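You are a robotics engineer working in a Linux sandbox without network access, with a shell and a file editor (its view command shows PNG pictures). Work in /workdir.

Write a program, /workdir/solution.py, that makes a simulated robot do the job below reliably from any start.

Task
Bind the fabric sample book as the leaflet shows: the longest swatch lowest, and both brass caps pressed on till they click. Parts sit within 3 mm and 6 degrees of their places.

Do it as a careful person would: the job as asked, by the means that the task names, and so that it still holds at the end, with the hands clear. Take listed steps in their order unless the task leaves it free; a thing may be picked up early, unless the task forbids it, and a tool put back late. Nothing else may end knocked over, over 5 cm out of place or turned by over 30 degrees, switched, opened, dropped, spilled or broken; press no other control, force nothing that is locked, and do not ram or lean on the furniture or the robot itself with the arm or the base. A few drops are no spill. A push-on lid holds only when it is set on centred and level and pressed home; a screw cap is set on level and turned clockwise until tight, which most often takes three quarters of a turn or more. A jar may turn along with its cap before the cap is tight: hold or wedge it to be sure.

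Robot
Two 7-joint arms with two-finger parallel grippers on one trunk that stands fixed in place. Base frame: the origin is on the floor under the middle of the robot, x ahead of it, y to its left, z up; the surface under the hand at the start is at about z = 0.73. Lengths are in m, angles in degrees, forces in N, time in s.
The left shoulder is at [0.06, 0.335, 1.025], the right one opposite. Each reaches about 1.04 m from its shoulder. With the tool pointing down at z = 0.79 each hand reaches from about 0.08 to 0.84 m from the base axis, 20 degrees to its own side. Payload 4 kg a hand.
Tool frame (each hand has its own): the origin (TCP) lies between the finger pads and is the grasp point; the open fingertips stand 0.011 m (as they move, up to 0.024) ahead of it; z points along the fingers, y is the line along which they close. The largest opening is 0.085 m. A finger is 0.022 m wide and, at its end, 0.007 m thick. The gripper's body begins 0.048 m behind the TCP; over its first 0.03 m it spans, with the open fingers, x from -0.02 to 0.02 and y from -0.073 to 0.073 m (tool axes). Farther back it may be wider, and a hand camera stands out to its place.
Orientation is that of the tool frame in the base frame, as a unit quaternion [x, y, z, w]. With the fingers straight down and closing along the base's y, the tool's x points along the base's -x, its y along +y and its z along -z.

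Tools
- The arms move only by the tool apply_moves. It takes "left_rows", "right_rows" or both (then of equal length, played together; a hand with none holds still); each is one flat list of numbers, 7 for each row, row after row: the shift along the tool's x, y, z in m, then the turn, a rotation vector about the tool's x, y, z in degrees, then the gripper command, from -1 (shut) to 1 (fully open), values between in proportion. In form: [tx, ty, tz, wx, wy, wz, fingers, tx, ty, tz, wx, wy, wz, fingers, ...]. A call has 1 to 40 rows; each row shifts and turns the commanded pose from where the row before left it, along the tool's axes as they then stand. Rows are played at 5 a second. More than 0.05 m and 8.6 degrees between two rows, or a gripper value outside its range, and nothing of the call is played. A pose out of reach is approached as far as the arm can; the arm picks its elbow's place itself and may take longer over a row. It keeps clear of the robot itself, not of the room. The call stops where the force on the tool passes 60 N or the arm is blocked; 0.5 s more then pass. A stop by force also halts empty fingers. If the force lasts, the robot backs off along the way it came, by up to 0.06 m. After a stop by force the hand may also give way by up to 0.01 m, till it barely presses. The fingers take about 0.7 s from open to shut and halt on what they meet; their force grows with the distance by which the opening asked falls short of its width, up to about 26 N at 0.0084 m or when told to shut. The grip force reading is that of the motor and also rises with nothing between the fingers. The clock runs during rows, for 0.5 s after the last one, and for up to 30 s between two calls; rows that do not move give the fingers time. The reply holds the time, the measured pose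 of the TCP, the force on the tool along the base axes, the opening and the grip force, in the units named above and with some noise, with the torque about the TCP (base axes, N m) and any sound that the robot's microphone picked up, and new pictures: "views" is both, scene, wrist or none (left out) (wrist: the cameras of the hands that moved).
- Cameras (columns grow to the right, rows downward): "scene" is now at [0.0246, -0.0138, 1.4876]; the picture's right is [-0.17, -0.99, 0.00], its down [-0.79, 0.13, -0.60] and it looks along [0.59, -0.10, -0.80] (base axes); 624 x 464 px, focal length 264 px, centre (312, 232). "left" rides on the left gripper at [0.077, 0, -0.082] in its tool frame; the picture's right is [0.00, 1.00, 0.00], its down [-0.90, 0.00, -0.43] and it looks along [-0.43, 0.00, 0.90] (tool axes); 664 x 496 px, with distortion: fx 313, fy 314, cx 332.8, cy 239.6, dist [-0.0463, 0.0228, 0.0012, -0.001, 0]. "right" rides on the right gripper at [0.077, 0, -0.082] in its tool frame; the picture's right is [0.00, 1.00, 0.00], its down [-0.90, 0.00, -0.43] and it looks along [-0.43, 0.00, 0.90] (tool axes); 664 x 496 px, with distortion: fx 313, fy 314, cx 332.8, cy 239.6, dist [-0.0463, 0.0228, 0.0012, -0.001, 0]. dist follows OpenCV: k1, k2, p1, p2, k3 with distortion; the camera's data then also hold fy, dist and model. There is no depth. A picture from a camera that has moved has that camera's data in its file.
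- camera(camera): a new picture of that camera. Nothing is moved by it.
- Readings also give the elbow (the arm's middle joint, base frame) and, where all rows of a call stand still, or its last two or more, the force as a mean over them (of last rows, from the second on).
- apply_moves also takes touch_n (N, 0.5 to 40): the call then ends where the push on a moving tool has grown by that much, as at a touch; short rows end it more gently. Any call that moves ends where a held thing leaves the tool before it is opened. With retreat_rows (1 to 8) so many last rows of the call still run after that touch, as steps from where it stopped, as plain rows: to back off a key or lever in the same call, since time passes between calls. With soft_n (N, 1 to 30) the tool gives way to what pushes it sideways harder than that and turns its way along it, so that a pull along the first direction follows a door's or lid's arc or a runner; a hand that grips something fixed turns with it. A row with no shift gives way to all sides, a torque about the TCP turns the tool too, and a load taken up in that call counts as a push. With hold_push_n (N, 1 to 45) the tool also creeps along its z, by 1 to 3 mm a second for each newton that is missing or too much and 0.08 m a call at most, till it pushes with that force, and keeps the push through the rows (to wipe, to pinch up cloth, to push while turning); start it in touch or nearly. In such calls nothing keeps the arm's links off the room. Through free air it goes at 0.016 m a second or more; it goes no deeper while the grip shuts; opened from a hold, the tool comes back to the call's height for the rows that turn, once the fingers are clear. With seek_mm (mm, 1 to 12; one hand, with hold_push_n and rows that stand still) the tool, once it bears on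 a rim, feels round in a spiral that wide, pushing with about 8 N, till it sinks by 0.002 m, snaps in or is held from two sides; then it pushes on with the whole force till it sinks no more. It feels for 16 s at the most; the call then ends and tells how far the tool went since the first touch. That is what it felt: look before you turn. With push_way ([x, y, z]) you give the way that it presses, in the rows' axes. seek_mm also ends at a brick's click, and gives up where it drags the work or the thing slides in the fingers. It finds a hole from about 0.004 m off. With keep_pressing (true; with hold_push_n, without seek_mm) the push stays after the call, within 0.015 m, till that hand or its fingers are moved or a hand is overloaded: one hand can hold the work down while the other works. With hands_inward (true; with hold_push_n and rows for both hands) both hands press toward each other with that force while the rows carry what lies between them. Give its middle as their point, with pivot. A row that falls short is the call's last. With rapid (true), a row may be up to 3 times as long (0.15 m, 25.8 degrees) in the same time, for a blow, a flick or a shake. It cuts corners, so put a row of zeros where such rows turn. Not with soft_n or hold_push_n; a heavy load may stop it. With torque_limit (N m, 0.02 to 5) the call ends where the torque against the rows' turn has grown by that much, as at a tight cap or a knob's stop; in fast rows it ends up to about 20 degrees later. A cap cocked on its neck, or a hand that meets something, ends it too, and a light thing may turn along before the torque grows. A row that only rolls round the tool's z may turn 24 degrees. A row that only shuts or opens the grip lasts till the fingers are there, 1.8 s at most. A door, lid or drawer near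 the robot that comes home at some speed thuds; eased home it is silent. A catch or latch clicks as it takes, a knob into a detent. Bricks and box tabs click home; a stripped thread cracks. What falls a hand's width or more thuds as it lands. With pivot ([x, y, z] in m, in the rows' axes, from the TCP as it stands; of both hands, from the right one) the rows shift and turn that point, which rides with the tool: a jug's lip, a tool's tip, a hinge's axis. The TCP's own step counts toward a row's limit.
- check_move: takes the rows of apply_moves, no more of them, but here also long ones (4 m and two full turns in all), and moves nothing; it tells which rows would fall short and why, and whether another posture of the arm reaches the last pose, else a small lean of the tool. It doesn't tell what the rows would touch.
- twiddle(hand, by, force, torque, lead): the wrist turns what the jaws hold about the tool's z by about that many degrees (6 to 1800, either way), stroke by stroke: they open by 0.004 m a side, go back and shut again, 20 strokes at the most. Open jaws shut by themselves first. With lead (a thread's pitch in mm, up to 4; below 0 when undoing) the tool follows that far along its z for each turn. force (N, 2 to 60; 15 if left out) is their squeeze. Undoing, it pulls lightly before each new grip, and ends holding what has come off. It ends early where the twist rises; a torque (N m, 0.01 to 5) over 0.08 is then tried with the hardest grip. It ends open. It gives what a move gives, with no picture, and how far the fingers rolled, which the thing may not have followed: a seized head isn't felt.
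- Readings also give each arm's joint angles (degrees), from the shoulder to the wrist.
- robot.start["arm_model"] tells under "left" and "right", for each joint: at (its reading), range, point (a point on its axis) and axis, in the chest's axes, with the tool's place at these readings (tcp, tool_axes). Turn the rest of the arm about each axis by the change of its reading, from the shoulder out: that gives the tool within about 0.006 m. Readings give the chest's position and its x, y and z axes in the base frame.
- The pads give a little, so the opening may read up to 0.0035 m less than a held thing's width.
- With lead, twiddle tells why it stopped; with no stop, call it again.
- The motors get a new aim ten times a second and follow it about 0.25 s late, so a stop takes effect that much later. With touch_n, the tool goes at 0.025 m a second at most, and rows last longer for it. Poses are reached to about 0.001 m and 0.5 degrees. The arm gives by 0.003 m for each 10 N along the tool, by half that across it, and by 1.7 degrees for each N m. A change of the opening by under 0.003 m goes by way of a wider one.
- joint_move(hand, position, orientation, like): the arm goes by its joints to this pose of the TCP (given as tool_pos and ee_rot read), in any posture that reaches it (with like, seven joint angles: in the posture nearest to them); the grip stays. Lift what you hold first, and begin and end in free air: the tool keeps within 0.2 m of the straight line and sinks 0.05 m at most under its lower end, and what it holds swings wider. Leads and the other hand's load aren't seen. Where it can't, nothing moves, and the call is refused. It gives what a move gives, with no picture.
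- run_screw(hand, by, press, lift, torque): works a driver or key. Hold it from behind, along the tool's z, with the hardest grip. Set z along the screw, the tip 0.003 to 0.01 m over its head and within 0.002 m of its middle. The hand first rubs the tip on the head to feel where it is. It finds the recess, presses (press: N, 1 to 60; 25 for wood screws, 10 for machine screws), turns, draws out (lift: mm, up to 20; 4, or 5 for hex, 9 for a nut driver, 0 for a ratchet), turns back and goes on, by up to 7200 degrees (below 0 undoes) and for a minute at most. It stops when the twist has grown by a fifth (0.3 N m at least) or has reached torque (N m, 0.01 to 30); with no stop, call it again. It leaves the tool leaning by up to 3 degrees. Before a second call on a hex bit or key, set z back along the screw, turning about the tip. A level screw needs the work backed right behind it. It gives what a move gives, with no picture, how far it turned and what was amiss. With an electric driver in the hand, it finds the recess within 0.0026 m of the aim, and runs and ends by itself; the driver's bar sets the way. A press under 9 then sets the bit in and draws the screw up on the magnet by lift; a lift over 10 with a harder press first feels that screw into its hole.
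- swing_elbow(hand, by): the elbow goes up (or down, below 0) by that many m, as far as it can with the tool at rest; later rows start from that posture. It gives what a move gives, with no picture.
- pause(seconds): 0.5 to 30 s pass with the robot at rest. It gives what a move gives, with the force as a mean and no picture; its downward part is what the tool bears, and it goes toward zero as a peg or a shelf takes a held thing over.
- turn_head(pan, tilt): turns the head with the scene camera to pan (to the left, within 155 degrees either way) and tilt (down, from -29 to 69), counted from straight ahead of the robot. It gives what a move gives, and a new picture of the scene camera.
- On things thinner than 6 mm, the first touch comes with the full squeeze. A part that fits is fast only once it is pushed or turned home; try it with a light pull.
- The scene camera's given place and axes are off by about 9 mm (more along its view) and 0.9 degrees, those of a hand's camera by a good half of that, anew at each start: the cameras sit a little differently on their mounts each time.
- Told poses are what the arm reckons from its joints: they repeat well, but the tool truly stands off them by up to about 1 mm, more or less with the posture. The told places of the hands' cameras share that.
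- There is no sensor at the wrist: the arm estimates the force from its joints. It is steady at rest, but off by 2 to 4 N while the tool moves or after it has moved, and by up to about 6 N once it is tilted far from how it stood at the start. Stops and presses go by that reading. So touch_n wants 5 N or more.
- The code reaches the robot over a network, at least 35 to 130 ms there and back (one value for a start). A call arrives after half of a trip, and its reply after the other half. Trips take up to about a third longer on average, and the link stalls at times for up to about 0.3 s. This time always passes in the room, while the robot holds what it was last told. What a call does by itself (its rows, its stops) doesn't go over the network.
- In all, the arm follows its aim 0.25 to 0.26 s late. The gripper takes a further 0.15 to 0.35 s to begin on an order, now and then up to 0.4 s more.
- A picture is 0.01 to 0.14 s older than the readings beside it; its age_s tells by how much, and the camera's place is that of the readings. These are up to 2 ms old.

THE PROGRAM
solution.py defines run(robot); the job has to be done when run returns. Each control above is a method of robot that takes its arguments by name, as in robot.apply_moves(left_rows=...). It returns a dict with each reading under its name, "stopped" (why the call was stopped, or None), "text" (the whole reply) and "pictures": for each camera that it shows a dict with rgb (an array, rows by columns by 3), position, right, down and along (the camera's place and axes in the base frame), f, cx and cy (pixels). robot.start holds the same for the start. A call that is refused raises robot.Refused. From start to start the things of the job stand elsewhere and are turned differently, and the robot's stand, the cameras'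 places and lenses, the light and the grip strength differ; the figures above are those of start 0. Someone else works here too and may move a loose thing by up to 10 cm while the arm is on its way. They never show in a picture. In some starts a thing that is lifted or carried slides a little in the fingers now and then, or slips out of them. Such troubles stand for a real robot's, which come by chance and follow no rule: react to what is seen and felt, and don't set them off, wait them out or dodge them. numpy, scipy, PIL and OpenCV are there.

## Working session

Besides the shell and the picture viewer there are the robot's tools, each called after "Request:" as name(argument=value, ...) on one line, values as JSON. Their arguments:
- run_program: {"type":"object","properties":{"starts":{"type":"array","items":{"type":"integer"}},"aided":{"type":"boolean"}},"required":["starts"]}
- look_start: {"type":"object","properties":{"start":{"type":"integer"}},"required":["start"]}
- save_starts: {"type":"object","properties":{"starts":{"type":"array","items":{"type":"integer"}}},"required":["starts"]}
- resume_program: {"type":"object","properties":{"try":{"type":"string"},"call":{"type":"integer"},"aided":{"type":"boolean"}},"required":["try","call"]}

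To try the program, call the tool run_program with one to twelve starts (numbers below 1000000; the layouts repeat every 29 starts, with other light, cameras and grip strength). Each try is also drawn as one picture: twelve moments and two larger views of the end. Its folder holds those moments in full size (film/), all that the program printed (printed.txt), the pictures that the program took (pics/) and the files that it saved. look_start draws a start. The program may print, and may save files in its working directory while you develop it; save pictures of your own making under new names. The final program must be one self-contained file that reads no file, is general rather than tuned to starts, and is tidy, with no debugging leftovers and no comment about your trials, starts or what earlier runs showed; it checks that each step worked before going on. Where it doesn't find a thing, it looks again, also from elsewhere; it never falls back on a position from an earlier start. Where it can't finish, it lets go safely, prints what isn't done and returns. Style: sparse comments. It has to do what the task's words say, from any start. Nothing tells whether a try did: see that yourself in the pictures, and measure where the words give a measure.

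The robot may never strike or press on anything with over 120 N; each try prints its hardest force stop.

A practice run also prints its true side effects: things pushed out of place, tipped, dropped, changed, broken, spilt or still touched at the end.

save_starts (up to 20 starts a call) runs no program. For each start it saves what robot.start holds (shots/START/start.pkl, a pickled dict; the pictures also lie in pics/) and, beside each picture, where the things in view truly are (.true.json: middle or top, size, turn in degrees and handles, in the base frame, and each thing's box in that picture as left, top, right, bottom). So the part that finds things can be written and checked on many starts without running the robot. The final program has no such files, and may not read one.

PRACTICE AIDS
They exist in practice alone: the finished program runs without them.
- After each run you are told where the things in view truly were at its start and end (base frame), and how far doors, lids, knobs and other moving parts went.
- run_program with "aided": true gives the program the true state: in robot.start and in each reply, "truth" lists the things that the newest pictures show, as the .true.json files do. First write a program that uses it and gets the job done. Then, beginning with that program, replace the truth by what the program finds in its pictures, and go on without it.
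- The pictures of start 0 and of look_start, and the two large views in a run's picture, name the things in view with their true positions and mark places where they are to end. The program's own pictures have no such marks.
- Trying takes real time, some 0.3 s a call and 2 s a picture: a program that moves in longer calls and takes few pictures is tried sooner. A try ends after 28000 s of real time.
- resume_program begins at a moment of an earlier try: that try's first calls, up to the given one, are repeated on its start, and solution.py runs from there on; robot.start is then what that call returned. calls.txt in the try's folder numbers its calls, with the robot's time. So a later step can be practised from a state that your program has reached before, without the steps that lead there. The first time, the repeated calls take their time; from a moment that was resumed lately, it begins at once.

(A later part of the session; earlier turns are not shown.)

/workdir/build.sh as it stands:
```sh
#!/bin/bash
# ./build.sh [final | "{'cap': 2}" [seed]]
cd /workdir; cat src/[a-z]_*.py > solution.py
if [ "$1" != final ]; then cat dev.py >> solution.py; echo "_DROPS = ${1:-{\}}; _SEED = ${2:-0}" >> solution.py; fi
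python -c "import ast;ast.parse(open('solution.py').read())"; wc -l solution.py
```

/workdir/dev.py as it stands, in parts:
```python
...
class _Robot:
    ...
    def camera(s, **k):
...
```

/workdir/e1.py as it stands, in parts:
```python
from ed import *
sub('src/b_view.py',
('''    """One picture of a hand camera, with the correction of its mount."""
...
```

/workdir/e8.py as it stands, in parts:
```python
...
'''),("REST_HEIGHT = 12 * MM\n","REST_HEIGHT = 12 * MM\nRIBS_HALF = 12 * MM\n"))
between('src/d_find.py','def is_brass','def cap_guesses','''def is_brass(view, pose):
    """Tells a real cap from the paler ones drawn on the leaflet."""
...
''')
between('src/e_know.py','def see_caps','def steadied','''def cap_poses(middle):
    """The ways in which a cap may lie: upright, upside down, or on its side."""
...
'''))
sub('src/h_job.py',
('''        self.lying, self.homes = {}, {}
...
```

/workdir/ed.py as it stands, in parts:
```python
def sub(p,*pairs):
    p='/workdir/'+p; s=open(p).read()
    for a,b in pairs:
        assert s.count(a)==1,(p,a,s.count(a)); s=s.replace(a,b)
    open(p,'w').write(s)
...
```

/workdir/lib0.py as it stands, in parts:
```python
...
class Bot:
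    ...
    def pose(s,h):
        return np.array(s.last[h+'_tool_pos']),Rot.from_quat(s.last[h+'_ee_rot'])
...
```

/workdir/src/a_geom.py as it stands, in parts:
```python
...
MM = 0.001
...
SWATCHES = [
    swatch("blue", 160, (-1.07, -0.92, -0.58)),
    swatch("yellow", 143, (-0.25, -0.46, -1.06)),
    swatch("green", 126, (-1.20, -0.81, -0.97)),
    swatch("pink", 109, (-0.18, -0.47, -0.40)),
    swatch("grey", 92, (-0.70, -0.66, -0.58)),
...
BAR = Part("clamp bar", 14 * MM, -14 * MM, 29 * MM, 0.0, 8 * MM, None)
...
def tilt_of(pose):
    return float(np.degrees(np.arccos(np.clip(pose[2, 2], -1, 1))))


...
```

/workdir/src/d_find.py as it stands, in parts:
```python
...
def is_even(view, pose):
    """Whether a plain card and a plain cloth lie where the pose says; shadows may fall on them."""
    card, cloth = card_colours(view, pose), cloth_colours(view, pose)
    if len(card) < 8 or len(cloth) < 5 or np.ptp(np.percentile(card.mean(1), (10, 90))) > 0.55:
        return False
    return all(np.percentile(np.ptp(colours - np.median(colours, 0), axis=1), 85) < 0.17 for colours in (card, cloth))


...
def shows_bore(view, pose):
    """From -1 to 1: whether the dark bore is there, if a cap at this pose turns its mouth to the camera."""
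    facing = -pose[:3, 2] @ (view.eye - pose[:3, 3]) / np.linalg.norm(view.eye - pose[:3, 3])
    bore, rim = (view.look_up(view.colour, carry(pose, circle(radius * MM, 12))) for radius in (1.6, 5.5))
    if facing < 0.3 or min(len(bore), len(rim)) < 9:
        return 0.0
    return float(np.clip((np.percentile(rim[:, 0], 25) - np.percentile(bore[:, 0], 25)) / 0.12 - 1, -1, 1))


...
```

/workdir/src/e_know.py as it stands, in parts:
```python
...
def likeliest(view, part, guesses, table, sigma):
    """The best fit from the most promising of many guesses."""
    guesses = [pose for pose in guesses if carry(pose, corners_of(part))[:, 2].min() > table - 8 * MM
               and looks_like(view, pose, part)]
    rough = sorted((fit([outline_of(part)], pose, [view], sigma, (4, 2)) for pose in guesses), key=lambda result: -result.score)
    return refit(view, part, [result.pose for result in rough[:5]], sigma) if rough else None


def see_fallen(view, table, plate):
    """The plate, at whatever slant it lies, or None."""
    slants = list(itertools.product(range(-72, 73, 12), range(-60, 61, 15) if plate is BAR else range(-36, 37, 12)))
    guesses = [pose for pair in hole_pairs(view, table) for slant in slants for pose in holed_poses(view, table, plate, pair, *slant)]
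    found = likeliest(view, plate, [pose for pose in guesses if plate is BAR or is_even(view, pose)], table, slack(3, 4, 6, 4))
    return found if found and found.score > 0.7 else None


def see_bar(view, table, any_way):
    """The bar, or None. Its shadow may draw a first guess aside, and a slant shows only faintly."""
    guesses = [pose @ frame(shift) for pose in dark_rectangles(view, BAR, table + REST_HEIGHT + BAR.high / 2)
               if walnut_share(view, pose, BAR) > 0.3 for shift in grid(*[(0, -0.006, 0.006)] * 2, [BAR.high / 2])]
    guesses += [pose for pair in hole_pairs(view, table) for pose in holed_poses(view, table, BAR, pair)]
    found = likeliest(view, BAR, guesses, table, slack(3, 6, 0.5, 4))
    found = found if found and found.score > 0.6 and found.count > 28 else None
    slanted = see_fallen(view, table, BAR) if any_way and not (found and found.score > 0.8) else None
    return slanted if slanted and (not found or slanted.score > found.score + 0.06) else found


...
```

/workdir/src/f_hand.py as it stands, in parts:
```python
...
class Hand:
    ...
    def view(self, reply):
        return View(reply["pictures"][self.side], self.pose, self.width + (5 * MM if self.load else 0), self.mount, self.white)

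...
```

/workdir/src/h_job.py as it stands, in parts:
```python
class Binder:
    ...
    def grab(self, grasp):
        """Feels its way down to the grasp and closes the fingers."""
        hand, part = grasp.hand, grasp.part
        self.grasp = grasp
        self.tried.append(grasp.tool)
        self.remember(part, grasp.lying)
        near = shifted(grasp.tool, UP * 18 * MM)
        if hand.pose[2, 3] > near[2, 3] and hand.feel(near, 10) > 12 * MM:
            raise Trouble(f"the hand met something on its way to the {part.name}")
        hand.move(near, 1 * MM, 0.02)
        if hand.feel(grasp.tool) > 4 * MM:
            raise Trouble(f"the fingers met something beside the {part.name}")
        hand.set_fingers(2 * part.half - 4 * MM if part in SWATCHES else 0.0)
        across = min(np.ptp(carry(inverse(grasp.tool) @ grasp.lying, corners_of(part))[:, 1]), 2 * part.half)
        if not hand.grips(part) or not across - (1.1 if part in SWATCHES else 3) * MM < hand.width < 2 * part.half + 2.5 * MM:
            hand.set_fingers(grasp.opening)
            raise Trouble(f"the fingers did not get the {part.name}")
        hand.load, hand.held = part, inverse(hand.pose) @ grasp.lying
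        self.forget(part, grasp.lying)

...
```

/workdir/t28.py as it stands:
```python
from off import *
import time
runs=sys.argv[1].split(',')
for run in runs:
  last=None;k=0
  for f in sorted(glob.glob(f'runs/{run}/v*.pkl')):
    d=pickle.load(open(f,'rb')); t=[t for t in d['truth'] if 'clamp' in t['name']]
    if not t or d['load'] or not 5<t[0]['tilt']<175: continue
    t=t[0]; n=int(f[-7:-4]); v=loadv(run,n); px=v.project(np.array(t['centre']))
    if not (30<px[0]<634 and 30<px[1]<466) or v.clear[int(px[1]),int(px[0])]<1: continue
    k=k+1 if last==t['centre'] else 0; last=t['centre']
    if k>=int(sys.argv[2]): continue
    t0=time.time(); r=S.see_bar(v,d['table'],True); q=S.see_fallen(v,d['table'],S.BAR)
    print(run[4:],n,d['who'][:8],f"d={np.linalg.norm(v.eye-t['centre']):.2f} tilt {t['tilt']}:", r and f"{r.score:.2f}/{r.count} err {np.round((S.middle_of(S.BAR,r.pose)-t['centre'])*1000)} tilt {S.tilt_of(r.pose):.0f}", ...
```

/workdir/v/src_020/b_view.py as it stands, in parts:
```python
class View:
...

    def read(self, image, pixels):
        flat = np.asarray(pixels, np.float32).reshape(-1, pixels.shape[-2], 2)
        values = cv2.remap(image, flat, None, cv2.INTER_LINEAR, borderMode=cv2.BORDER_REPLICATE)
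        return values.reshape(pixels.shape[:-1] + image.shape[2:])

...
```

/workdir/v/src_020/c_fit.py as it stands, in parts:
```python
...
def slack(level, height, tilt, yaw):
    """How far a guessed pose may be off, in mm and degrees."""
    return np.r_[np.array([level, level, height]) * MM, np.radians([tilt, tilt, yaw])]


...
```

View /workdir/v/a.png

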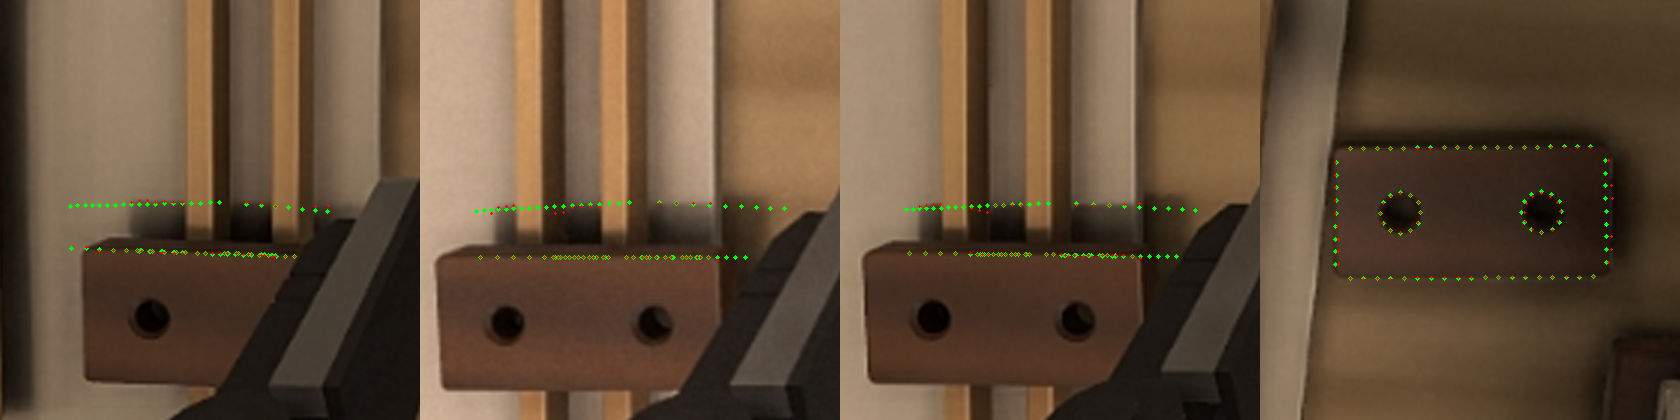

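```bash
cd /workdir && python - <<'E'
from ed import *
sub('src/e_know.py',('''    found = likeliest(view, plate, [pose for pose in guesses if plate is BAR or is_even(view, pose)], table, slack(3, 4, 6, 4))
    return found if found and found.score > 0.7 else None
''','''    guesses = [pose for pose in guesses if view.facing(pose) > 0.4 and (plate is BAR or is_even(view, pose))]
    found = likeliest(view, plate, guesses, table, slack(3, 4, 6, 4))
    return found if found and found.score > 0.7 and view.facing(found.pose) > 0.3 else None
'''),
('''    return slanted if slanted and (not found or slanted.score > found.score + 0.06) else found
''','''    return slanted if not found or slanted and tilt_of(slanted.pose) > 15 and slanted.score > found.score + 0.06 else found
'''))
sub('src/b_view.py',('''    def read(self, image, pixels):''','''    def facing(self, pose):
        """The cosine between the pose's upward axis and the way to the camera."""
        return pose[:3, 2] @ (self.eye - pose[:3, 3]) / np.linalg.norm(self.eye - pose[:3, 3])

    def read(self, image, pixels):'''))
sub('src/d_find.py',('''    facing = -pose[:3, 2] @ (view.eye - pose[:3, 3]) / np.linalg.norm(view.eye - pose[:3, 3])
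''',''),('if facing < 0.3 or','if view.facing(pose) > -0.3 or'))
sub('src/h_job.py',('across - (1.1 if part in SWATCHES else 3) * MM','across - (0.8 if part in SWATCHES else 3) * MM'))
E
python t28.py 022_start10,021_start31 7 | cut -c6- | grep -v "None | None" ; grep -h "shut to 0.0460" runs/0[12]*/log.txt | awk '{printf "%.4f\n",$4}' | sort | uniq -c
```

```text
10 67 view_of d=0.20 tilt 135: 0.75/80 err [ 1.  1. -1.] tilt 45 | 0.75/80 err [ 1.  1. -1.] tilt 45 2 0s
10 70 search d=0.31 tilt 135: 0.75/80 err [-0.  0. -0.] tilt 46 | 0.75/80 err [-0.  0. -0.] tilt 46 1 1s
10 72 search d=0.28 tilt 135: 0.79/71 err [1. 2. 4.] tilt 48 | 0.79/71 err [1. 2. 4.] tilt 48 4 1s
10 73 view_of d=0.18 tilt 135: 0.85/80 err [-0.  1.  5.] tilt 47 | 0.85/80 err [-0.  1.  5.] tilt 47 3 1s
31 49 search d=0.27 tilt 24: 0.82/80 err [ 0.  0. -0.] tilt 25 | 0.82/80 err [ 0.  0. -0.] tilt 25 23 1s
31 56 approach d=0.19 tilt 24: 0.81/80 err [ 1. -0. -1.] tilt 24 | 0.81/80 err [ 1. -0. -1.] tilt 24 5 1s
31 59 search d=0.27 tilt 24: 0.75/80 err [ 0. -1. -1.] tilt 24 | 0.75/80 err [ 0. -1. -1.] tilt 24 14 1s
31 64 approach d=0.22 tilt 24: 0.74/70 err [ 1. -1. -2.] tilt 24 | 0.74/70 err [ 1. -1. -2.] tilt 24 2 0s
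31 70 approach d=0.17 tilt 24: 0.71/80 err [-0.  1. -3.] tilt 29 | 0.71/80 err [-0.  1. -3.] tilt 29 11 1s
31 71 approach d=0.21 tilt 24: 0.76/80 err [ 2.  2. -5.] tilt 27 | 0.76/80 err [ 2.  2. -5.] tilt 27 4 1s
31 74 approach d=0.19 tilt 23: 0.75/80 err [-1. -1.  3.] tilt 20 | 0.75/80 err [-1. -1.  3.] tilt 20 6 1s
31 75 approach d=0.19 tilt 23: 0.79/80 err [-1. -0.  0.] tilt 20 | 0.79/80 err [-1. -0.  0.] tilt 20 7 1s
31 90 search d=0.27 tilt 23: 0.74/80 err [-1.  1. -3.] tilt 16 | 0.74/80 err [-1.  1. -3.] tilt 16 9 1s
31 92 search d=0.32 tilt 23: 0.82/80 err [ 1.  1. -3.] tilt 21 | 0.82/80 err [ 1.  1. -3.] tilt 21 2 1s
31 98 approach d=0.19 tilt 23: 0.76/80 err [-0. -1.  1.] tilt 22 | 0.76/80 err [-0. -1.  1.] tilt 22 6 1s
      2 0.0459
      1 0.0469
      1 0.0473
      2 0.0474
      2 0.0475
      2 0.0481
      3 0.0485
      1 0.0488
      2 0.0493
      1 0.0495
      1 0.0497
     93 0.0499
    135 0.0500
     28 0.0501
     15 0.0502
     20 0.0503
     14 0.0504
      3 0.0505
      2 0.0507
```

```bash
cd /workdir && sed -i 's/across - (0.8 if part in SWATCHES else 3) \* MM/across - (0.45 if part in SWATCHES else 3) * MM/' src/h_job.py && ./build.sh "{'swatch': 1, 'bar': 1, 'zone': (20, 110)}" 0 && cat short.sh log.sh
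```

```text
1898 solution.py
#!/bin/bash
for d in /workdir/runs/$1_start*; do echo "== $(basename $d): $(tail -1 $d/printed.txt) | $(grep -E 'adopt' $d/log.txt | sed -E 's/.*table ([0-9.]+).*/\1/' | tr '\n' ' ')"; grep -E "MOVED.*(board|rest|bobbin)|JOINT|push |missed|While|slide " $d/log.txt | cut -c1-150 | head -${2:-6}; done
#!/bin/bash
d=$(ls -d /workdir/runs/$1 /workdir/runs/$1_* 2>/dev/null | head -1)
sed -e 's/stopped in row [0-9]* ([a-z]* hand): //; s/the force on the tool changed by as much as was asked[^[]*/TOUCH /; s/; the commanded pose[^[]*/ /' $d/log.txt | cut -c1-${2:-170}
```

Request:
run_program(starts=[10,13,26], aided=true)

```text
start 10: the program ran to its end; ended at 940 s after 720 calls; force stops 0; side effects: none; picture: runs/023_start10/film.png
truly, at the start (base frame, m): sample book back board middle [0.621, 0.098, 0.76], turned 91.0 degrees; blue twill swatch middle [0.682, 0.013, 0.744], turned -92.0 degrees; yellow tweed swatch middle [0.66, 0.265, 0.744], turned -88.0 degrees; green velvet swatch middle [0.538, -0.059, 0.744], turned -92.0 degrees; pink linen swatch middle [0.505, 0.184, 0.744], turned -88.0 degrees; grey wool swatch middle [0.495, 0.26, 0.744], turned -88.0 degrees; red canvas swatch middle [0.678, -0.063, 0.744], turned -92.0 degrees; teal corduroy swatch middle [0.52, 0.018, 0.744], turned -92.0 degrees; sample book clamp bar middle [0.622, 0.188, 0.746], turned -88.0 degrees; brass post cap middle [0.767, 0.129, 0.736], turned -128.0 degrees; brass post cap middle [0.531, -0.121, 0.736], turned -7.0 degrees; black screw foot middle [0.665, -0.335, 0.841], turned -90.0 degrees; brass leg ferrule middle [0.665, -0.335, 0.826], turned -90.0 degrees; ribbed card rest middle [0.619, -0.024, 0.736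], turned -92.0 degrees; white leg bead middle [0.665, -0.335, 0.815], turned -90.0 degrees; ribbed card rest middle [0.591, 0.225, 0.736], turned -88.0 degrees
truly, at the end (base frame, m): sample book back board middle [0.601, 0.087, 0.76], turned 91.0 degrees; blue twill swatch middle [0.598, 0.088, 0.744], turned 92.0 degrees; yellow tweed swatch middle [0.589, 0.088, 0.749], turned 92.0 degrees; green velvet swatch middle [0.581, 0.088, 0.753], turned 92.0 degrees; pink linen swatch middle [0.572, 0.087, 0.758], turned 92.0 degrees; grey wool swatch middle [0.564, 0.087, 0.762], turned 92.0 degrees; red canvas swatch middle [0.555, 0.087, 0.767], turned 92.0 degrees; teal corduroy swatch middle [0.547, 0.086, 0.771], turned 92.0 degrees; sample book clamp bar middle [0.531, 0.086, 0.777], turned -88.0 degrees; brass post cap middle [0.531, 0.071, 0.789], turned -105.0 degrees; brass post cap middle [0.53, 0.101, 0.789], turned -5.0 degrees; ribbed card rest middle [0.591, 0.225, 0.736], turned -88.0 degrees; ribbed card rest middle [0.619, -0.023, 0.736], turned -92.0 degrees
Trying again to put the blue swatch on the posts: PRACTICE drop of the blue swatch 101 mm aside.
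Trying again to put the yellow swatch on the posts: PRACTICE drop of the yellow swatch 28 mm aside.
Trying again to put the green swatch on the posts: PRACTICE drop of the green swatch 77 mm aside.
Trying again to put the pink swatch on the posts: PRACTICE drop of the pink swatch 30 mm aside.
Trying again to put the grey swatch on the posts: PRACTICE drop of the grey swatch 69 mm aside.
Trying again to put the red swatch on the posts: PRACTICE drop of the red swatch 27 mm aside.
Trying again to put the red swatch on the posts: the fingers did not get the red swatch.
Trying again to put the red swatch on the posts: the fingers did not get the red swatch.
Making room around the red swatch.
Trying again to put the red swatch on the posts: the red swatch slipped out of the fingers.
Trying again to put the red swatch on the posts: it has to be laid on its rest and taken anew.
Making room around the red swatch.
Trying again to put the red swatch on the posts: the red swatch slipped out of the fingers.
Trying again to put the red swatch on the posts: it does not lie on the stack.
Making room around the red swatch.
Trying again to put the red swatch on the posts: the fingers did not get the red swatch.
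Trying again to put the teal swatch on the posts: PRACTICE drop of the teal swatch 38 mm aside.
Trying again to put the clamp bar on the posts: PRACTICE drop of the clamp bar 96 mm aside.
Trying again to put the clamp bar on the posts: it has to be laid on its rest and taken anew.
The book is bound.
calls 720 pictures 115 cpu 97 clock 939.5

start 13: the program ran to its end; ended at 791 s after 639 calls; force stops 0; side effects: none; picture: runs/023_start13/film.png
truly, at the start (base frame, m): sample book back board middle [0.647, 0.091, 0.76], turned -90.0 degrees; blue twill swatch middle [0.682, 0.014, 0.744], turned -90.0 degrees; yellow tweed swatch middle [0.685, 0.265, 0.744], turned -91.0 degrees; green velvet swatch middle [0.54, -0.062, 0.744], turned -90.0 degrees; pink linen swatch middle [0.526, 0.192, 0.744], turned -91.0 degrees; grey wool swatch middle [0.52, 0.268, 0.744], turned -91.0 degrees; red canvas swatch middle [0.68, -0.062, 0.744], turned -90.0 degrees; teal corduroy swatch middle [0.52, 0.014, 0.744], turned -90.0 degrees; sample book clamp bar middle [0.643, 0.19, 0.746], turned -91.0 degrees; brass post cap middle [0.474, 0.116, 0.736], turned -1.0 degrees; brass post cap middle [0.523, 0.082, 0.736], turned 25.0 degrees; ribbed card rest middle [0.62, -0.024, 0.736], turned -90.0 degrees; black screw foot middle [0.665, -0.335, 0.841], turned -90.0 degrees; brass leg ferrule middle [0.665, -0.335, 0.826], turned -90.0 degrees; white leg bead middle [0.665, -0.335, 0.815], turned -90.0 degrees; grey leg baluster middle [0.665, -0.335, 0.796], turned -90.0 degrees
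truly, at the end (base frame, m): sample book back board middle [0.667, 0.086, 0.76], turned -90.0 degrees; blue twill swatch middle [0.67, 0.088, 0.744], turned -91.0 degrees; yellow tweed swatch middle [0.678, 0.087, 0.749], turned -91.0 degrees; green velvet swatch middle [0.687, 0.085, 0.753], turned -89.0 degrees; pink linen swatch middle [0.695, 0.087, 0.758], turned -90.0 degrees; grey wool swatch middle [0.704, 0.086, 0.762], turned -90.0 degrees; red canvas swatch middle [0.713, 0.086, 0.767], turned -90.0 degrees; teal corduroy swatch middle [0.721, 0.087, 0.771], turned -91.0 degrees; sample book clamp bar middle [0.737, 0.086, 0.777], turned 90.0 degrees; brass post cap middle [0.737, 0.101, 0.789], turned -1.0 degrees; brass post cap middle [0.737, 0.071, 0.789], turned 26.0 degrees; black screw foot middle [0.665, -0.335, 0.841], turned -90.0 degrees; ribbed card rest middle [0.62, -0.026, 0.736], turned -90.0 degrees; white leg bead middle [0.665, -0.335, 0.815], turned -90.0 degrees; ribbed card rest middle [0.614, 0.226, 0.736], turned -91.0 degrees; grey leg baluster middle [0.665, -0.335, 0.796], turned -90.0 degrees
Trying again to put the blue swatch on the posts: PRACTICE drop of the blue swatch 27 mm aside.
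Trying again to put the blue swatch on the posts: the fingers did not get the blue swatch.
Trying again to put the blue swatch on the posts: the fingers did not get the blue swatch.
Making room around the blue swatch.
Trying again to put the yellow swatch on the posts: PRACTICE drop of the yellow swatch 44 mm aside.
Trying again to put the green swatch on the posts: PRACTICE drop of the green swatch 36 mm aside.
Trying again to put the pink swatch on the posts: PRACTICE drop of the pink swatch 84 mm aside.
Trying again to put the grey swatch on the posts: PRACTICE drop of the grey swatch 27 mm aside.
Trying again to put the red swatch on the posts: PRACTICE drop of the red swatch 99 mm aside.
Trying again to put the teal swatch on the posts: PRACTICE drop of the teal swatch 68 mm aside.
Making room around the teal swatch.
Trying again to put the clamp bar on the posts: PRACTICE drop of the clamp bar 59 mm aside.
Making room around the clamp bar.
Trying again to put the clamp bar on the posts: it has to be laid on its rest and taken anew.
The book is bound.
calls 639 pictures 106 cpu 169 clock 790.9

start 26: the program ran to its end; ended at 767 s after 675 calls; force stops 0; side effects: none; picture: runs/023_start26/film.png
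truly, at the start (base frame, m): sample book back board middle [0.696, -0.057, 0.76], turned -85.0 degrees; blue twill swatch middle [0.72, -0.18, 0.744], turned -87.0 degrees; yellow tweed swatch middle [0.748, 0.108, 0.744], turned -89.0 degrees; green velvet swatch middle [0.582, -0.263, 0.744], turned -87.0 degrees; pink linen swatch middle [0.592, 0.03, 0.744], turned -89.0 degrees; grey wool swatch middle [0.583, 0.105, 0.744], turned -89.0 degrees; red canvas swatch middle [0.722, -0.256, 0.744], turned -87.0 degrees; teal corduroy swatch middle [0.558, -0.189, 0.744], turned -87.0 degrees; sample book clamp bar middle [0.709, 0.031, 0.746], turned -89.0 degrees; brass post cap middle [0.554, -0.082, 0.736], turned 174.0 degrees; brass post cap middle [0.54, -0.048, 0.736], turned -13.0 degrees; ribbed card rest middle [0.679, 0.069, 0.736], turned -89.0 degrees; ribbed card rest middle [0.66, -0.221, 0.736], turned -87.0 degrees; black screw foot middle [0.715, -0.485, 0.841], turned -90.0 degrees; brass leg ferrule middle [0.715, -0.485, 0.826], turned -90.0 degrees; white leg bead middle [0.715, -0.485, 0.815], turned -90.0 degrees
truly, at the end (base frame, m): sample book back board middle [0.733, -0.062, 0.76], turned -83.0 degrees; blue twill swatch middle [0.736, -0.062, 0.744], turned -83.0 degrees; yellow tweed swatch middle [0.745, -0.061, 0.749], turned -83.0 degrees; green velvet swatch middle [0.753, -0.06, 0.753], turned -83.0 degrees; pink linen swatch middle [0.761, -0.059, 0.758], turned -83.0 degrees; grey wool swatch middle [0.77, -0.058, 0.762], turned -83.0 degrees; red canvas swatch middle [0.778, -0.057, 0.767], turned -83.0 degrees; teal corduroy swatch middle [0.787, -0.056, 0.771], turned -83.0 degrees; sample book clamp bar middle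 [0.802, -0.054, 0.777], turned -84.0 degrees; brass post cap middle [0.804, -0.069, 0.789], turned -140.0 degrees; brass post cap middle [0.801, -0.039, 0.789], turned 33.0 degrees; sample book leaflet middle [0.942, -0.048, 0.863], turned -90.0 degrees; ribbed card rest middle [0.679, 0.088, 0.736], turned -85.0 degrees; ribbed card rest middle [0.66, -0.221, 0.736], turned -87.0 degrees; new beech bobbin middle [0.775, -0.355, 0.742], turned -90.0 degrees
Trying again to put the blue swatch on the posts: PRACTICE drop of the blue swatch 29 mm aside.
Trying again to put the yellow swatch on the posts: PRACTICE drop of the yellow swatch 28 mm aside.
Trying again to put the yellow swatch on the posts: it has to be laid on its rest and taken anew.
Trying again to put the green swatch on the posts: PRACTICE drop of the green swatch 55 mm aside.
Making room around the green swatch.
Trying again to put the pink swatch on the posts: PRACTICE drop of the pink swatch 103 mm aside.
Trying again to put the grey swatch on the posts: PRACTICE drop of the grey swatch 82 mm aside.
Trying again to put the red swatch on the posts: PRACTICE drop of the red swatch 73 mm aside.
Making room around the red swatch.
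Trying again to put the teal swatch on the posts: PRACTICE drop of the teal swatch 45 mm aside.
Making room around the teal swatch.
Trying again to put the clamp bar on the posts: PRACTICE drop of the clamp bar 37 mm aside.
Making room around the clamp bar.
Making room around the clamp bar.
Trying again to press a cap on till it clicks: the fingers did not get the post cap.
The book is bound.
calls 675 pictures 121 cpu 143 clock 766.6
```

```bash
cd /workdir && ls runs | tail -4 && rm -rf v/src_023 && cp -r src v/src_023 && ./build.sh "{'cap': 2}" 3
```

```text
022_start4
023_start10
023_start13
023_start26
1898 solution.py
```

Request:
run_program(starts=[3,9,16,22], aided=true)

```text
start 3: the program ran to its end; ended at 782 s after 668 calls; force stops 0; side effects: none; picture: runs/024_start3/film.png
truly, at the start (base frame, m): sample book back board middle [0.659, 0.052, 0.76], turned -91.0 degrees; blue twill swatch middle [0.685, -0.049, 0.744], turned -87.0 degrees; yellow tweed swatch middle [0.689, 0.222, 0.744], turned -87.0 degrees; green velvet swatch middle [0.547, -0.132, 0.744], turned -87.0 degrees; pink linen swatch middle [0.536, 0.138, 0.744], turned -87.0 degrees; grey wool swatch middle [0.524, 0.214, 0.744], turned -87.0 degrees; red canvas swatch middle [0.687, -0.125, 0.744], turned -87.0 degrees; teal corduroy swatch middle [0.523, -0.058, 0.744], turned -87.0 degrees; sample book clamp bar middle [0.652, 0.144, 0.746], turned -87.0 degrees; brass post cap middle [0.439, 0.003, 0.736], turned -156.0 degrees; brass post cap middle [0.521, 0.039, 0.736], turned -38.0 degrees; ribbed card rest middle [0.625, -0.09, 0.736], turned -87.0 degrees; black screw foot middle [0.665, -0.385, 0.841], turned -90.0 degrees; brass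 leg ferrule middle [0.665, -0.385, 0.826], turned -90.0 degrees; new beech bobbin middle [0.725, -0.255, 0.742], turned -90.0 degrees; white leg bead middle [0.665, -0.385, 0.815], turned -90.0 degrees
truly, at the end (base frame, m): sample book back board middle [0.643, 0.031, 0.76], turned -93.0 degrees; blue twill swatch middle [0.646, 0.032, 0.744], turned -94.0 degrees; yellow tweed swatch middle [0.654, 0.031, 0.749], turned -94.0 degrees; green velvet swatch middle [0.663, 0.031, 0.753], turned -94.0 degrees; pink linen swatch middle [0.671, 0.03, 0.758], turned -93.0 degrees; grey wool swatch middle [0.68, 0.029, 0.762], turned -93.0 degrees; red canvas swatch middle [0.688, 0.029, 0.767], turned -93.0 degrees; teal corduroy swatch middle [0.697, 0.028, 0.771], turned -93.0 degrees; sample book clamp bar middle [0.712, 0.028, 0.777], turned -93.0 degrees; brass post cap middle [0.613, -0.016, 0.737], turned -53.0 degrees; black screw foot middle [0.665, -0.385, 0.841], turned -90.0 degrees; ribbed card rest middle [0.625, -0.091, 0.736], turned -87.0 degrees; white leg bead middle [0.665, -0.385, 0.815], turned -90.0 degrees; grey leg baluster middle [0.665, -0.385, 0.796], turned -90.0 degrees; ribbed card rest middle [0.621, 0.18, 0.736], turned -87.0 degrees; dark leg collar middle [0.665, -0.385, 0.778], turned -90.0 degrees
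Trying again to press a cap on till it clicks: PRACTICE drop of the post cap in row 1 of 6.
Trying again to press a cap on till it clicks: PRACTICE drop of the post cap in row 0 of 5.
Trying again to press a cap on till it clicks: PRACTICE drop of the post cap in row 3 of 7.
Trying again to press a cap on till it clicks: the fingers did not get the post cap.
Trying again to press a cap on till it clicks: the fingers did not get the post cap.
Trying again to press a cap on till it clicks: the fingers did not get the post cap.
Trying again to press a cap on till it clicks: the fingers did not get the post cap.
Trying again to press a cap on till it clicks: the fingers did not get the post cap.
Trying again to press a cap on till it clicks: the fingers did not get the post cap.
Trying again to press a cap on till it clicks: the fingers did not get the post cap.
Trying again to press a cap on till it clicks: the fingers did not get the post cap.
Trying again to press a cap on till it clicks: the fingers met something beside the post cap.
Not finished: could not press a cap on till it clicks.
calls 668 pictures 137 cpu 124 clock 782.4

start 9: the program ran to its end; ended at 613 s after 510 calls; force stops 0; side effects: none; picture: runs/024_start9/film.png
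truly, at the start (base frame, m): sample book back board middle [0.671, -0.082, 0.76], turned -85.0 degrees; blue twill swatch middle [0.656, -0.176, 0.744], turned -85.0 degrees; yellow tweed swatch middle [0.69, 0.116, 0.744], turned -90.0 degrees; green velvet swatch middle [0.522, -0.264, 0.744], turned -85.0 degrees; pink linen swatch middle [0.533, 0.04, 0.744], turned -90.0 degrees; grey wool swatch middle [0.525, 0.116, 0.744], turned -90.0 degrees; red canvas swatch middle [0.661, -0.252, 0.744], turned -85.0 degrees; teal corduroy swatch middle [0.495, -0.19, 0.744], turned -85.0 degrees; sample book clamp bar middle [0.65, 0.04, 0.746], turned -90.0 degrees; brass post cap middle [0.549, 0.169, 0.736], turned 36.0 degrees; brass post cap middle [0.535, -0.106, 0.736], turned 160.0 degrees; ribbed card rest middle [0.598, -0.219, 0.736], turned -85.0 degrees; ribbed card rest middle [0.62, 0.078, 0.736], turned -90.0 degrees; black screw foot middle [0.665, -0.485, 0.841], turned -90.0 degrees; brass leg ferrule middle [0.665, -0.485, 0.826], turned -90.0 degrees; white leg bead middle [0.665, -0.485, 0.815], turned -90.0 degrees
truly, at the end (base frame, m): sample book back board middle [0.674, -0.081, 0.76], turned -84.0 degrees; blue twill swatch middle [0.676, -0.081, 0.744], turned -84.0 degrees; yellow tweed swatch middle [0.685, -0.08, 0.749], turned -84.0 degrees; green velvet swatch middle [0.694, -0.079, 0.753], turned -84.0 degrees; pink linen swatch middle [0.702, -0.078, 0.758], turned -84.0 degrees; grey wool swatch middle [0.71, -0.077, 0.762], turned -84.0 degrees; red canvas swatch middle [0.718, -0.077, 0.767], turned -85.0 degrees; teal corduroy swatch middle [0.727, -0.076, 0.771], turned -85.0 degrees; sample book clamp bar middle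 [0.744, -0.074, 0.777], turned -84.0 degrees; brass post cap middle [0.745, -0.089, 0.789], turned 107.0 degrees; brass post cap middle [0.742, -0.059, 0.789], turned 176.0 degrees; sample book leaflet middle [0.885, -0.048, 0.863], turned -90.0 degrees; ribbed card rest middle [0.598, -0.219, 0.736], turned -85.0 degrees; ribbed card rest middle [0.62, 0.078, 0.736], turned -90.0 degrees; new beech bobbin middle [0.725, -0.355, 0.742], turned -90.0 degrees; black screw foot middle [0.665, -0.485, 0.841], turned -90.0 degrees
Trying again to press a cap on till it clicks: PRACTICE drop of the post cap in row 5 of 6.
Trying again to press a cap on till it clicks: PRACTICE drop of the post cap in row 0 of 2.
Trying again to press a cap on till it clicks: PRACTICE drop of the post cap in row 3 of 9.
Trying again to press a cap on till it clicks: PRACTICE drop of the post cap in row 1 of 13.
The book is bound.
calls 510 pictures 101 cpu 109 clock 612.8

start 16: the program ran to its end; ended at 612 s after 494 calls; force stops 0; side effects: none; picture: runs/024_start16/film.png
truly, at the start (base frame, m): sample book back board middle [0.611, -0.051, 0.76], turned -90.0 degrees; blue twill swatch middle [0.615, -0.147, 0.744], turned -85.0 degrees; yellow tweed swatch middle [0.621, 0.119, 0.744], turned -90.0 degrees; green velvet swatch middle [0.479, -0.234, 0.744], turned -85.0 degrees; pink linen swatch middle [0.464, 0.043, 0.744], turned -90.0 degrees; grey wool swatch middle [0.456, 0.119, 0.744], turned -90.0 degrees; red canvas swatch middle [0.619, -0.222, 0.744], turned -85.0 degrees; teal corduroy swatch middle [0.453, -0.16, 0.744], turned -85.0 degrees; sample book clamp bar middle [0.581, 0.043, 0.746], turned -90.0 degrees; brass post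 cap middle [0.498, -0.337, 0.736], turned -32.0 degrees; brass post cap middle [0.459, 0.171, 0.736], turned -83.0 degrees; ribbed card rest middle [0.556, -0.19, 0.736], turned -85.0 degrees; ribbed card rest middle [0.551, 0.081, 0.736], turned -90.0 degrees; black screw foot middle [0.615, -0.485, 0.841], turned -90.0 degrees; new beech bobbin middle [0.675, -0.355, 0.742], turned -90.0 degrees; brass leg ferrule middle [0.615, -0.485, 0.826], turned -90.0 degrees
truly, at the end (base frame, m): sample book back board middle [0.617, -0.052, 0.76], turned -89.0 degrees; blue twill swatch middle [0.62, -0.052, 0.744], turned -89.0 degrees; yellow tweed swatch middle [0.628, -0.052, 0.749], turned -89.0 degrees; green velvet swatch middle [0.637, -0.051, 0.753], turned -89.0 degrees; pink linen swatch middle [0.645, -0.051, 0.758], turned -89.0 degrees; grey wool swatch middle [0.654, -0.051, 0.762], turned -89.0 degrees; red canvas swatch middle [0.662, -0.051, 0.767], turned -89.0 degrees; teal corduroy swatch middle [0.67, -0.051, 0.771], turned -90.0 degrees; sample book clamp bar middle [0.686, -0.051, 0.777], turned -90.0 degrees; brass post cap middle [0.686, -0.036, 0.789], turned 0.0 degrees; brass post cap middle [0.687, -0.066, 0.789], turned 114.0 degrees; ribbed card rest middle [0.551, 0.081, 0.736], turned -90.0 degrees; ribbed card rest middle [0.556, -0.19, 0.736], turned -85.0 degrees; sample book leaflet middle [0.842, -0.048, 0.863], turned -90.0 degrees; new beech bobbin middle [0.675, -0.355, 0.742], turned -90.0 degrees
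Trying again to press a cap on till it clicks: PRACTICE drop of the post cap in row 4 of 10.
Trying again to press a cap on till it clicks: PRACTICE drop of the post cap in row 3 of 9.
Trying again to press a cap on till it clicks: PRACTICE drop of the post cap in row 7 of 9.
Trying again to press a cap on till it clicks: PRACTICE drop of the post cap in row 0 of 3.
The book is bound.
calls 494 pictures 96 cpu 104 clock 611.7

start 22: the program ran to its end; ended at 648 s after 573 calls; force stops 0; side effects: none; picture: runs/024_start22/film.png
truly, at the start (base frame, m): sample book back board middle [0.642, 0.052, 0.76], turned -90.0 degrees; blue twill swatch middle [0.653, -0.034, 0.744], turned -92.0 degrees; yellow tweed swatch middle [0.684, 0.221, 0.744], turned -88.0 degrees; green velvet swatch middle [0.509, -0.106, 0.744], turned -92.0 degrees; pink linen swatch middle [0.531, 0.138, 0.744], turned -88.0 degrees; grey wool swatch middle [0.519, 0.214, 0.744], turned -88.0 degrees; red canvas swatch middle [0.649, -0.11, 0.744], turned -92.0 degrees; teal corduroy swatch middle [0.491, -0.03, 0.744], turned -92.0 degrees; sample book clamp bar middle [0.647, 0.143, 0.746], turned -88.0 degrees; brass post cap middle [0.522, 0.029, 0.736], turned 35.0 degrees; brass post cap middle [0.504, -0.209, 0.736], turned 0.0 degrees; black screw foot middle [0.665, -0.385, 0.841], turned -90.0 degrees; ribbed card rest middle [0.59, -0.071, 0.736], turned -92.0 degrees; brass leg ferrule middle [0.665, -0.385, 0.826], turned -90.0 degrees; white leg bead middle [0.665, -0.385, 0.815], turned -90.0 degrees; grey leg baluster middle [0.665, -0.385, 0.796], turned -90.0 degrees
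truly, at the end (base frame, m): sample book back board middle [0.644, 0.053, 0.76], turned -90.0 degrees; blue twill swatch middle [0.647, 0.053, 0.744], turned -90.0 degrees; yellow tweed swatch middle [0.655, 0.053, 0.749], turned -90.0 degrees; green velvet swatch middle [0.664, 0.053, 0.753], turned -90.0 degrees; pink linen swatch middle [0.672, 0.053, 0.758], turned -90.0 degrees; grey wool swatch middle [0.681, 0.054, 0.762], turned -90.0 degrees; red canvas swatch middle [0.689, 0.054, 0.767], turned -90.0 degrees; teal corduroy swatch middle [0.698, 0.054, 0.771], turned -90.0 degrees; sample book clamp bar middle [0.714, 0.054, 0.777], turned -90.0 degrees; brass post cap middle [0.714, 0.039, 0.789], turned -23.0 degrees; brass post cap middle [0.714, 0.069, 0.789], turned 2.0 degrees; black screw foot middle [0.665, -0.385, 0.841], turned -90.0 degrees; white leg bead middle [0.665, -0.385, 0.815], turned -90.0 degrees; ribbed card rest middle [0.616, 0.18, 0.736], turned -88.0 degrees; ribbed card rest middle [0.59, -0.071, 0.736], turned -92.0 degrees; grey leg baluster middle [0.665, -0.385, 0.796], turned -90.0 degrees
Trying again to put the red swatch on the posts: the red swatch slipped out of the fingers.
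Trying again to press a cap on till it clicks: PRACTICE drop of the post cap in row 1 of 6.
Trying again to press a cap on till it clicks: PRACTICE drop of the post cap in row 9 of 10.
Trying again to press a cap on till it clicks: PRACTICE drop of the post cap in row 4 of 5.
Trying again to press a cap on till it clicks: PRACTICE drop of the post cap in row 1 of 2.
The book is bound.
calls 573 pictures 110 cpu 112 clock 647.8
```

```bash
cd /workdir && ./log.sh 024_start3 200 | awk '/PRACTICE/{c++} c>=2' | grep -v "^ v[0-9]* .*examine" | head -150
```

```text
Trying again to press a cap on till it clicks: PRACTICE drop of the post cap in row 0 of 5.
 v56 [307] left view_of t=375.9 j=[34, 49, 7, 76, 8, 34, -34]
    find_posts False ({0},) [711.4  25.4 741.3] [-3.  0.  0.]
    find_posts True (set(),) [711.5  25.5 741.3] [-2.9  0.   0. ]
 v57 [310] left search t=377.6 j=[41, 40, 11, 81, 9, 37, -40]
    examine_cap mid [513.5  38.5 737.1] tilt 91 mouth 154 truth [([0.444, 0.001, 0.736], -68.0, 0), ([0.514, 0.04, 0.737], -24.0, 90)]
    turnover left pick [-26. -21.  -0.] open 0.030 release [ 0. 49.  0.] mid [521.   38.1 738. ] tilt 21 mouth -180
    feel short -1.1 off [-0.2 -0. ]
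    feel short 0.0 off [ 0.1 -0.1]
    shut to 0.0000: 0.0149
    feel short -0.5 off [-0.1  0.2]
    examine_cap mid [515.5  35.6 736.2] tilt 0 mouth -180 truth [([0.444, 0.001, 0.736], -68.0, 0), ([0.516, 0.038, 0.736], 51.0, 0)]
 v68 [355] left approach t=423.0 j=[19, 37, -16, 106, 23, 18, -12]
    confirm post cap [515.7  36.  729.3] [0. 0. 0.]
    approach post cap left [515.7  36.  729.3] [-40.   0.   0.] ang [-40.  20.   0.] open 0.030 back -5 room 8.2 truth [([0.444, 0.001, 0.736], -68.0, 0), ([0.516, 0.038, 0.736], 51.0, 0)]
    feel short 0.1 off [ 1.1 -0.5]
    feel short -0.0 off [-0.5 -0. ]
    shut to 0.0000: 0.0149
 v69 [365] left line_up t=434.1 j=[28, 50, 0, 73, 15, 39, -37]
    see_load slid 2.3 tipped 0.3 at [679.5  39.6 799.7] [-2.   0.2  0.7] truth [([0.68, 0.041, 0.807], 88.0, 1)]
    find_posts True () [712.   25.6 741.3] [-3.1  0.   0. ]
    feel short -0.8 off [-0.6 -0.2]
 v70 [371] left enter t=439.5 j=[26, 55, -1, 65, 14, 41, -34]
    see_load slid 0.3 tipped 0.6 at [712.4  40.3 783.5] [-3.  -0.1  0.6] truth [([0.713, 0.042, 0.791], 87.0, 1)]
  [372] left stop= ['heard: snap'] at [0.7117, 0.0417, 0.8079] F=[-3.3, 2.4, 14.4] w=0.0149
 v71 [378] left view_of t=447.3 j=[31, 49, 0, 75, 15, 36, -38]
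    find_posts True ({0},) [711.8  25.6 741.3] [-2.9  0.   0. ]
    examine_cap False truth [([0.444, 0.001, 0.736], -68.0, 0), ([0.713, 0.042, 0.789], 87.0, 0)]
 v77 [396] left search t=459.0 j=[55, 37, 9, 88, 20, 39, -62]
    examine_cap mid [444.   -0.4 736. ] tilt 0 mouth -180 truth [([0.444, 0.001, 0.736], -68.0, 0)]
 v83 [416] right approach t=478.4 j=[70, 37, 30, 109, -8, 23, -41]
    confirm post cap [444.5   0.3 729. ] [-0.  0.  0.]
    approach post cap right [444.5   0.3 729. ] [-0.  0.  0.] ang [-0. 20.  0.] open 0.030 back -5 room 26.8 truth [([0.444, 0.001, 0.736], -68.0, 0)]
    feel short -0.6 off [-0.1 -0.5]
    feel short -0.7 off [-0.8  0.4]
    shut to 0.0000: 0.0149
Trying again to press a cap on till it clicks: PRACTICE drop of the post cap in row 3 of 7.
  MOVED brass post cap [0.713 0.042 0.791] -> [ 0.61  -0.013  0.737] 32.0 90
 v84 [428] right view_of t=491.4 j=[47, 55, 24, 67, -9, 42, -32]
    find_posts False ({0, 1},) [711.8  25.6 741.3] [-2.9  0.   0. ]
    find_posts True ({0},) [712.7  26.5 741. ] [-2.5  0.   0. ]
    examine_cap mid [610.2 -13.5 737.3] tilt 89 mouth -147 truth [([0.61, -0.013, 0.737], 32.0, 90)]
    turnover right pick [123.  49.  -0.] open 0.024 release [-90.  -7.   0.] mid [438.8   2.2 738. ] tilt 90 mouth 1
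    feel short 0.3 off [ 0.4 -0.9]
    feel short -0.6 off [0.  0.5]
    shut to 0.0000: 0.0
Trying again to press a cap on till it clicks: the fingers did not get the post cap.
 v90 [454] right view_of t=521.1 j=[40, 54, 8, 66, 10, 42, -45]
    find_posts False ({0, 1},) [712.7  26.5 741. ] [-2.5  0.   0. ]
    find_posts True ({0},) [712.7  26.6 741. ] [-2.7  0.   0. ]
    examine_cap mid [610.  -13.7 737.1] tilt 89 mouth -148 truth [([0.61, -0.013, 0.737], 32.0, 90)]
    turnover right pick [122.  49.  -0.] open 0.024 release [-90.  -7.   0.] mid [438.8   2.2 738. ] tilt 90 mouth 0
    feel short 0.0 off [-0.2 -0.5]
    feel short -0.3 off [ 0.  -0.4]
    shut to 0.0000: 0.0
Trying again to press a cap on till it clicks: the fingers did not get the post cap.
 v96 [480] right view_of t=550.9 j=[28, 55, -16, 65, 37, 48, -61]
    find_posts False ({0, 1},) [712.7  26.6 741. ] [-2.7  0.   0. ]
    find_posts True ({0},) [712.7  26.5 741. ] [-2.6  0.   0. ]
    examine_cap mid [609.9 -13.5 737.3] tilt 89 mouth -149 truth [([0.61, -0.013, 0.737], 32.0, 90)]
    turnover right pick [121.  49.   0.] open 0.024 release [-90.  -7.   0.] mid [438.8   2.2 738. ] tilt 89 mouth 1
    feel short 0.3 off [-0.1  0.3]
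    feel short -0.1 off [ 1.  -0.2]
    shut to 0.0000: 0.0
Trying again to press a cap on till it clicks: the fingers did not get the post cap.
  JOINT_MOVE right
 v102 [508] right view_of t=589.9 j=[35, 54, 0, 65, 20, 44, -51]
    find_posts False ({0, 1},) [712.7  26.5 741. ] [-2.6  0.   0. ]
    find_posts True ({0},) [712.6  26.7 741. ] [-2.1  0.   0. ]
    examine_cap mid [610.  -13.7 737.1] tilt 89 mouth -147 truth [([0.61, -0.013, 0.737], 32.0, 90)]
    turnover right pick [123.  49.  -0.] open 0.030 release [-90.  -7.   0.] mid [438.8   2.2 738. ] tilt 90 mouth 1
    feel short 0.2 off [-0.3 -0.1]
    feel short -0.7 off [-0.2  0.2]
    shut to 0.0000: 0.0
Trying again to press a cap on till it clicks: the fingers did not get the post cap.
 v108 [534] right view_of t=619.8 j=[24, 57, -25, 65, 46, 51, -65]
    find_posts False ({0, 1},) [712.6  26.7 741. ] [-2.1  0.   0. ]
    find_posts True ({0},) [712.5  26.8 741. ] [-2.2  0.   0. ]
    examine_cap mid [610.1 -13.2 737.2] tilt 88 mouth -146 truth [([0.61, -0.013, 0.737], 32.0, 90)]
    turnover right pick [124.  49.   0.] open 0.024 release [-90.  -7.   0.] mid [438.8   2.2 738. ] tilt 89 mouth 2
    feel short -0.0 off [0.3 0.4]
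    feel short 0.2 off [-0.3  0.2]
    shut to 0.0000: 0.0
Trying again to press a cap on till it clicks: the fingers did not get the post cap.
  JOINT_MOVE right
 v114 [562] right view_of t=657.4 j=[35, 54, -1, 65, 20, 44, -51]
    find_posts False ({0, 1},) [712.5  26.8 741. ] [-2.2  0.   0. ]
    find_posts True ({0},) [712.8  26.6 741. ] [-2.4  0.   0. ]
    examine_cap mid [610.2 -13.2 737.1] tilt 88 mouth -147 truth [([0.61, -0.013, 0.737], 32.0, 90)]
    turnover right pick [123.  49.   0.] open 0.030 release [-90.  -7.   0.] mid [438.8   2.2 738. ] tilt 89 mouth 2
    feel short -0.1 off [ 0.3 -0. ]
    feel short -0.5 off [-0.5  0.2]
    shut to 0.0000: 0.0
Trying again to press a cap on till it clicks: the fingers did not get the post cap.
 v120 [588] right view_of t=687.1 j=[26, 56, -22, 65, 43, 50, -64]
    find_posts False ({0, 1},) [712.8  26.6 741. ] [-2.4  0.   0. ]
    find_posts True ({0},) [712.6  26.7 741. ] [-2.2  0.   0. ]
    examine_cap mid [610.  -13.1 736.8] tilt 87 mouth -151 truth [([0.61, -0.013, 0.737], 32.0, 90)]
    turnover right pick [119.  49.   0.] open 0.024 release [-90.  -7.  -0.] mid [438.8   2.2 738. ] tilt 88 mouth 2
    feel short 0.0 off [0.  0.1]
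    feel short -0.4 off [ 0.5 -0. ]
    shut to 0.0000: 0.0
Trying again to press a cap on till it clicks: the fingers did not get the post cap.
  JOINT_MOVE right
 v126 [616] right view_of t=726.6 j=[36, 54, 1, 66, 17, 43, -49]
    find_posts False ({0, 1},) [712.6  26.7 741. ] [-2.2  0.   0. ]
    find_posts True ({0},) [712.8  26.5 741. ] [-2.3  0.   0. ]
    examine_cap mid [611.  -12.1 737.2] tilt 88 mouth -142 truth [([0.611, -0.012, 0.737], 33.0, 90)]
    turnover left pick [-52.  14.   0.] open 0.024 release [90. -7.  0.] mid [521.   38.1 738. ] tilt 88 mouth -1
    feel short 0.0 off [1.  0.3]
    feel short 1.9 off [-0.2  0.4]
    shut to 0.0000: 0.0
Trying again to press a cap on till it clicks: the fingers did not get the post cap.
 v132 [645] left view_of t=756.7 j=[42, 51, 22, 76, -12, 35, -20]
    find_posts False ({0, 1},) [712.8  26.5 741. ] [-2.3  0.   0. ]
    find_posts True ({0},) [711.8  25.7 741.3] [-2.3  0.   0. ]
    examine_cap mid [612.1 -18.7 736.2] tilt 89 mouth -139 truth [([0.613, -0.016, 0.737], 37.0, 90)]
    turnover left pick [-139.   21.    0.] open 0.024 release [ 0. 21. -0.] mid [521.   38.1 738. ] tilt 89 mouth 0
    feel short 0.1 off [0.  0.9]
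  [665] left stop=TOUCH [] at [0.612, -0.0198, 0.7628] F=[1.1, -0.6, 1.2] w=0.024
    feel short 6.2 off [ 0.8 -0.2]
Trying again to press a cap on till it clicks: the fingers met something beside the post cap.
Not finished: could not press a cap on till it clicks.
calls 668 pictures 137 cpu 124 clock 782.4
```

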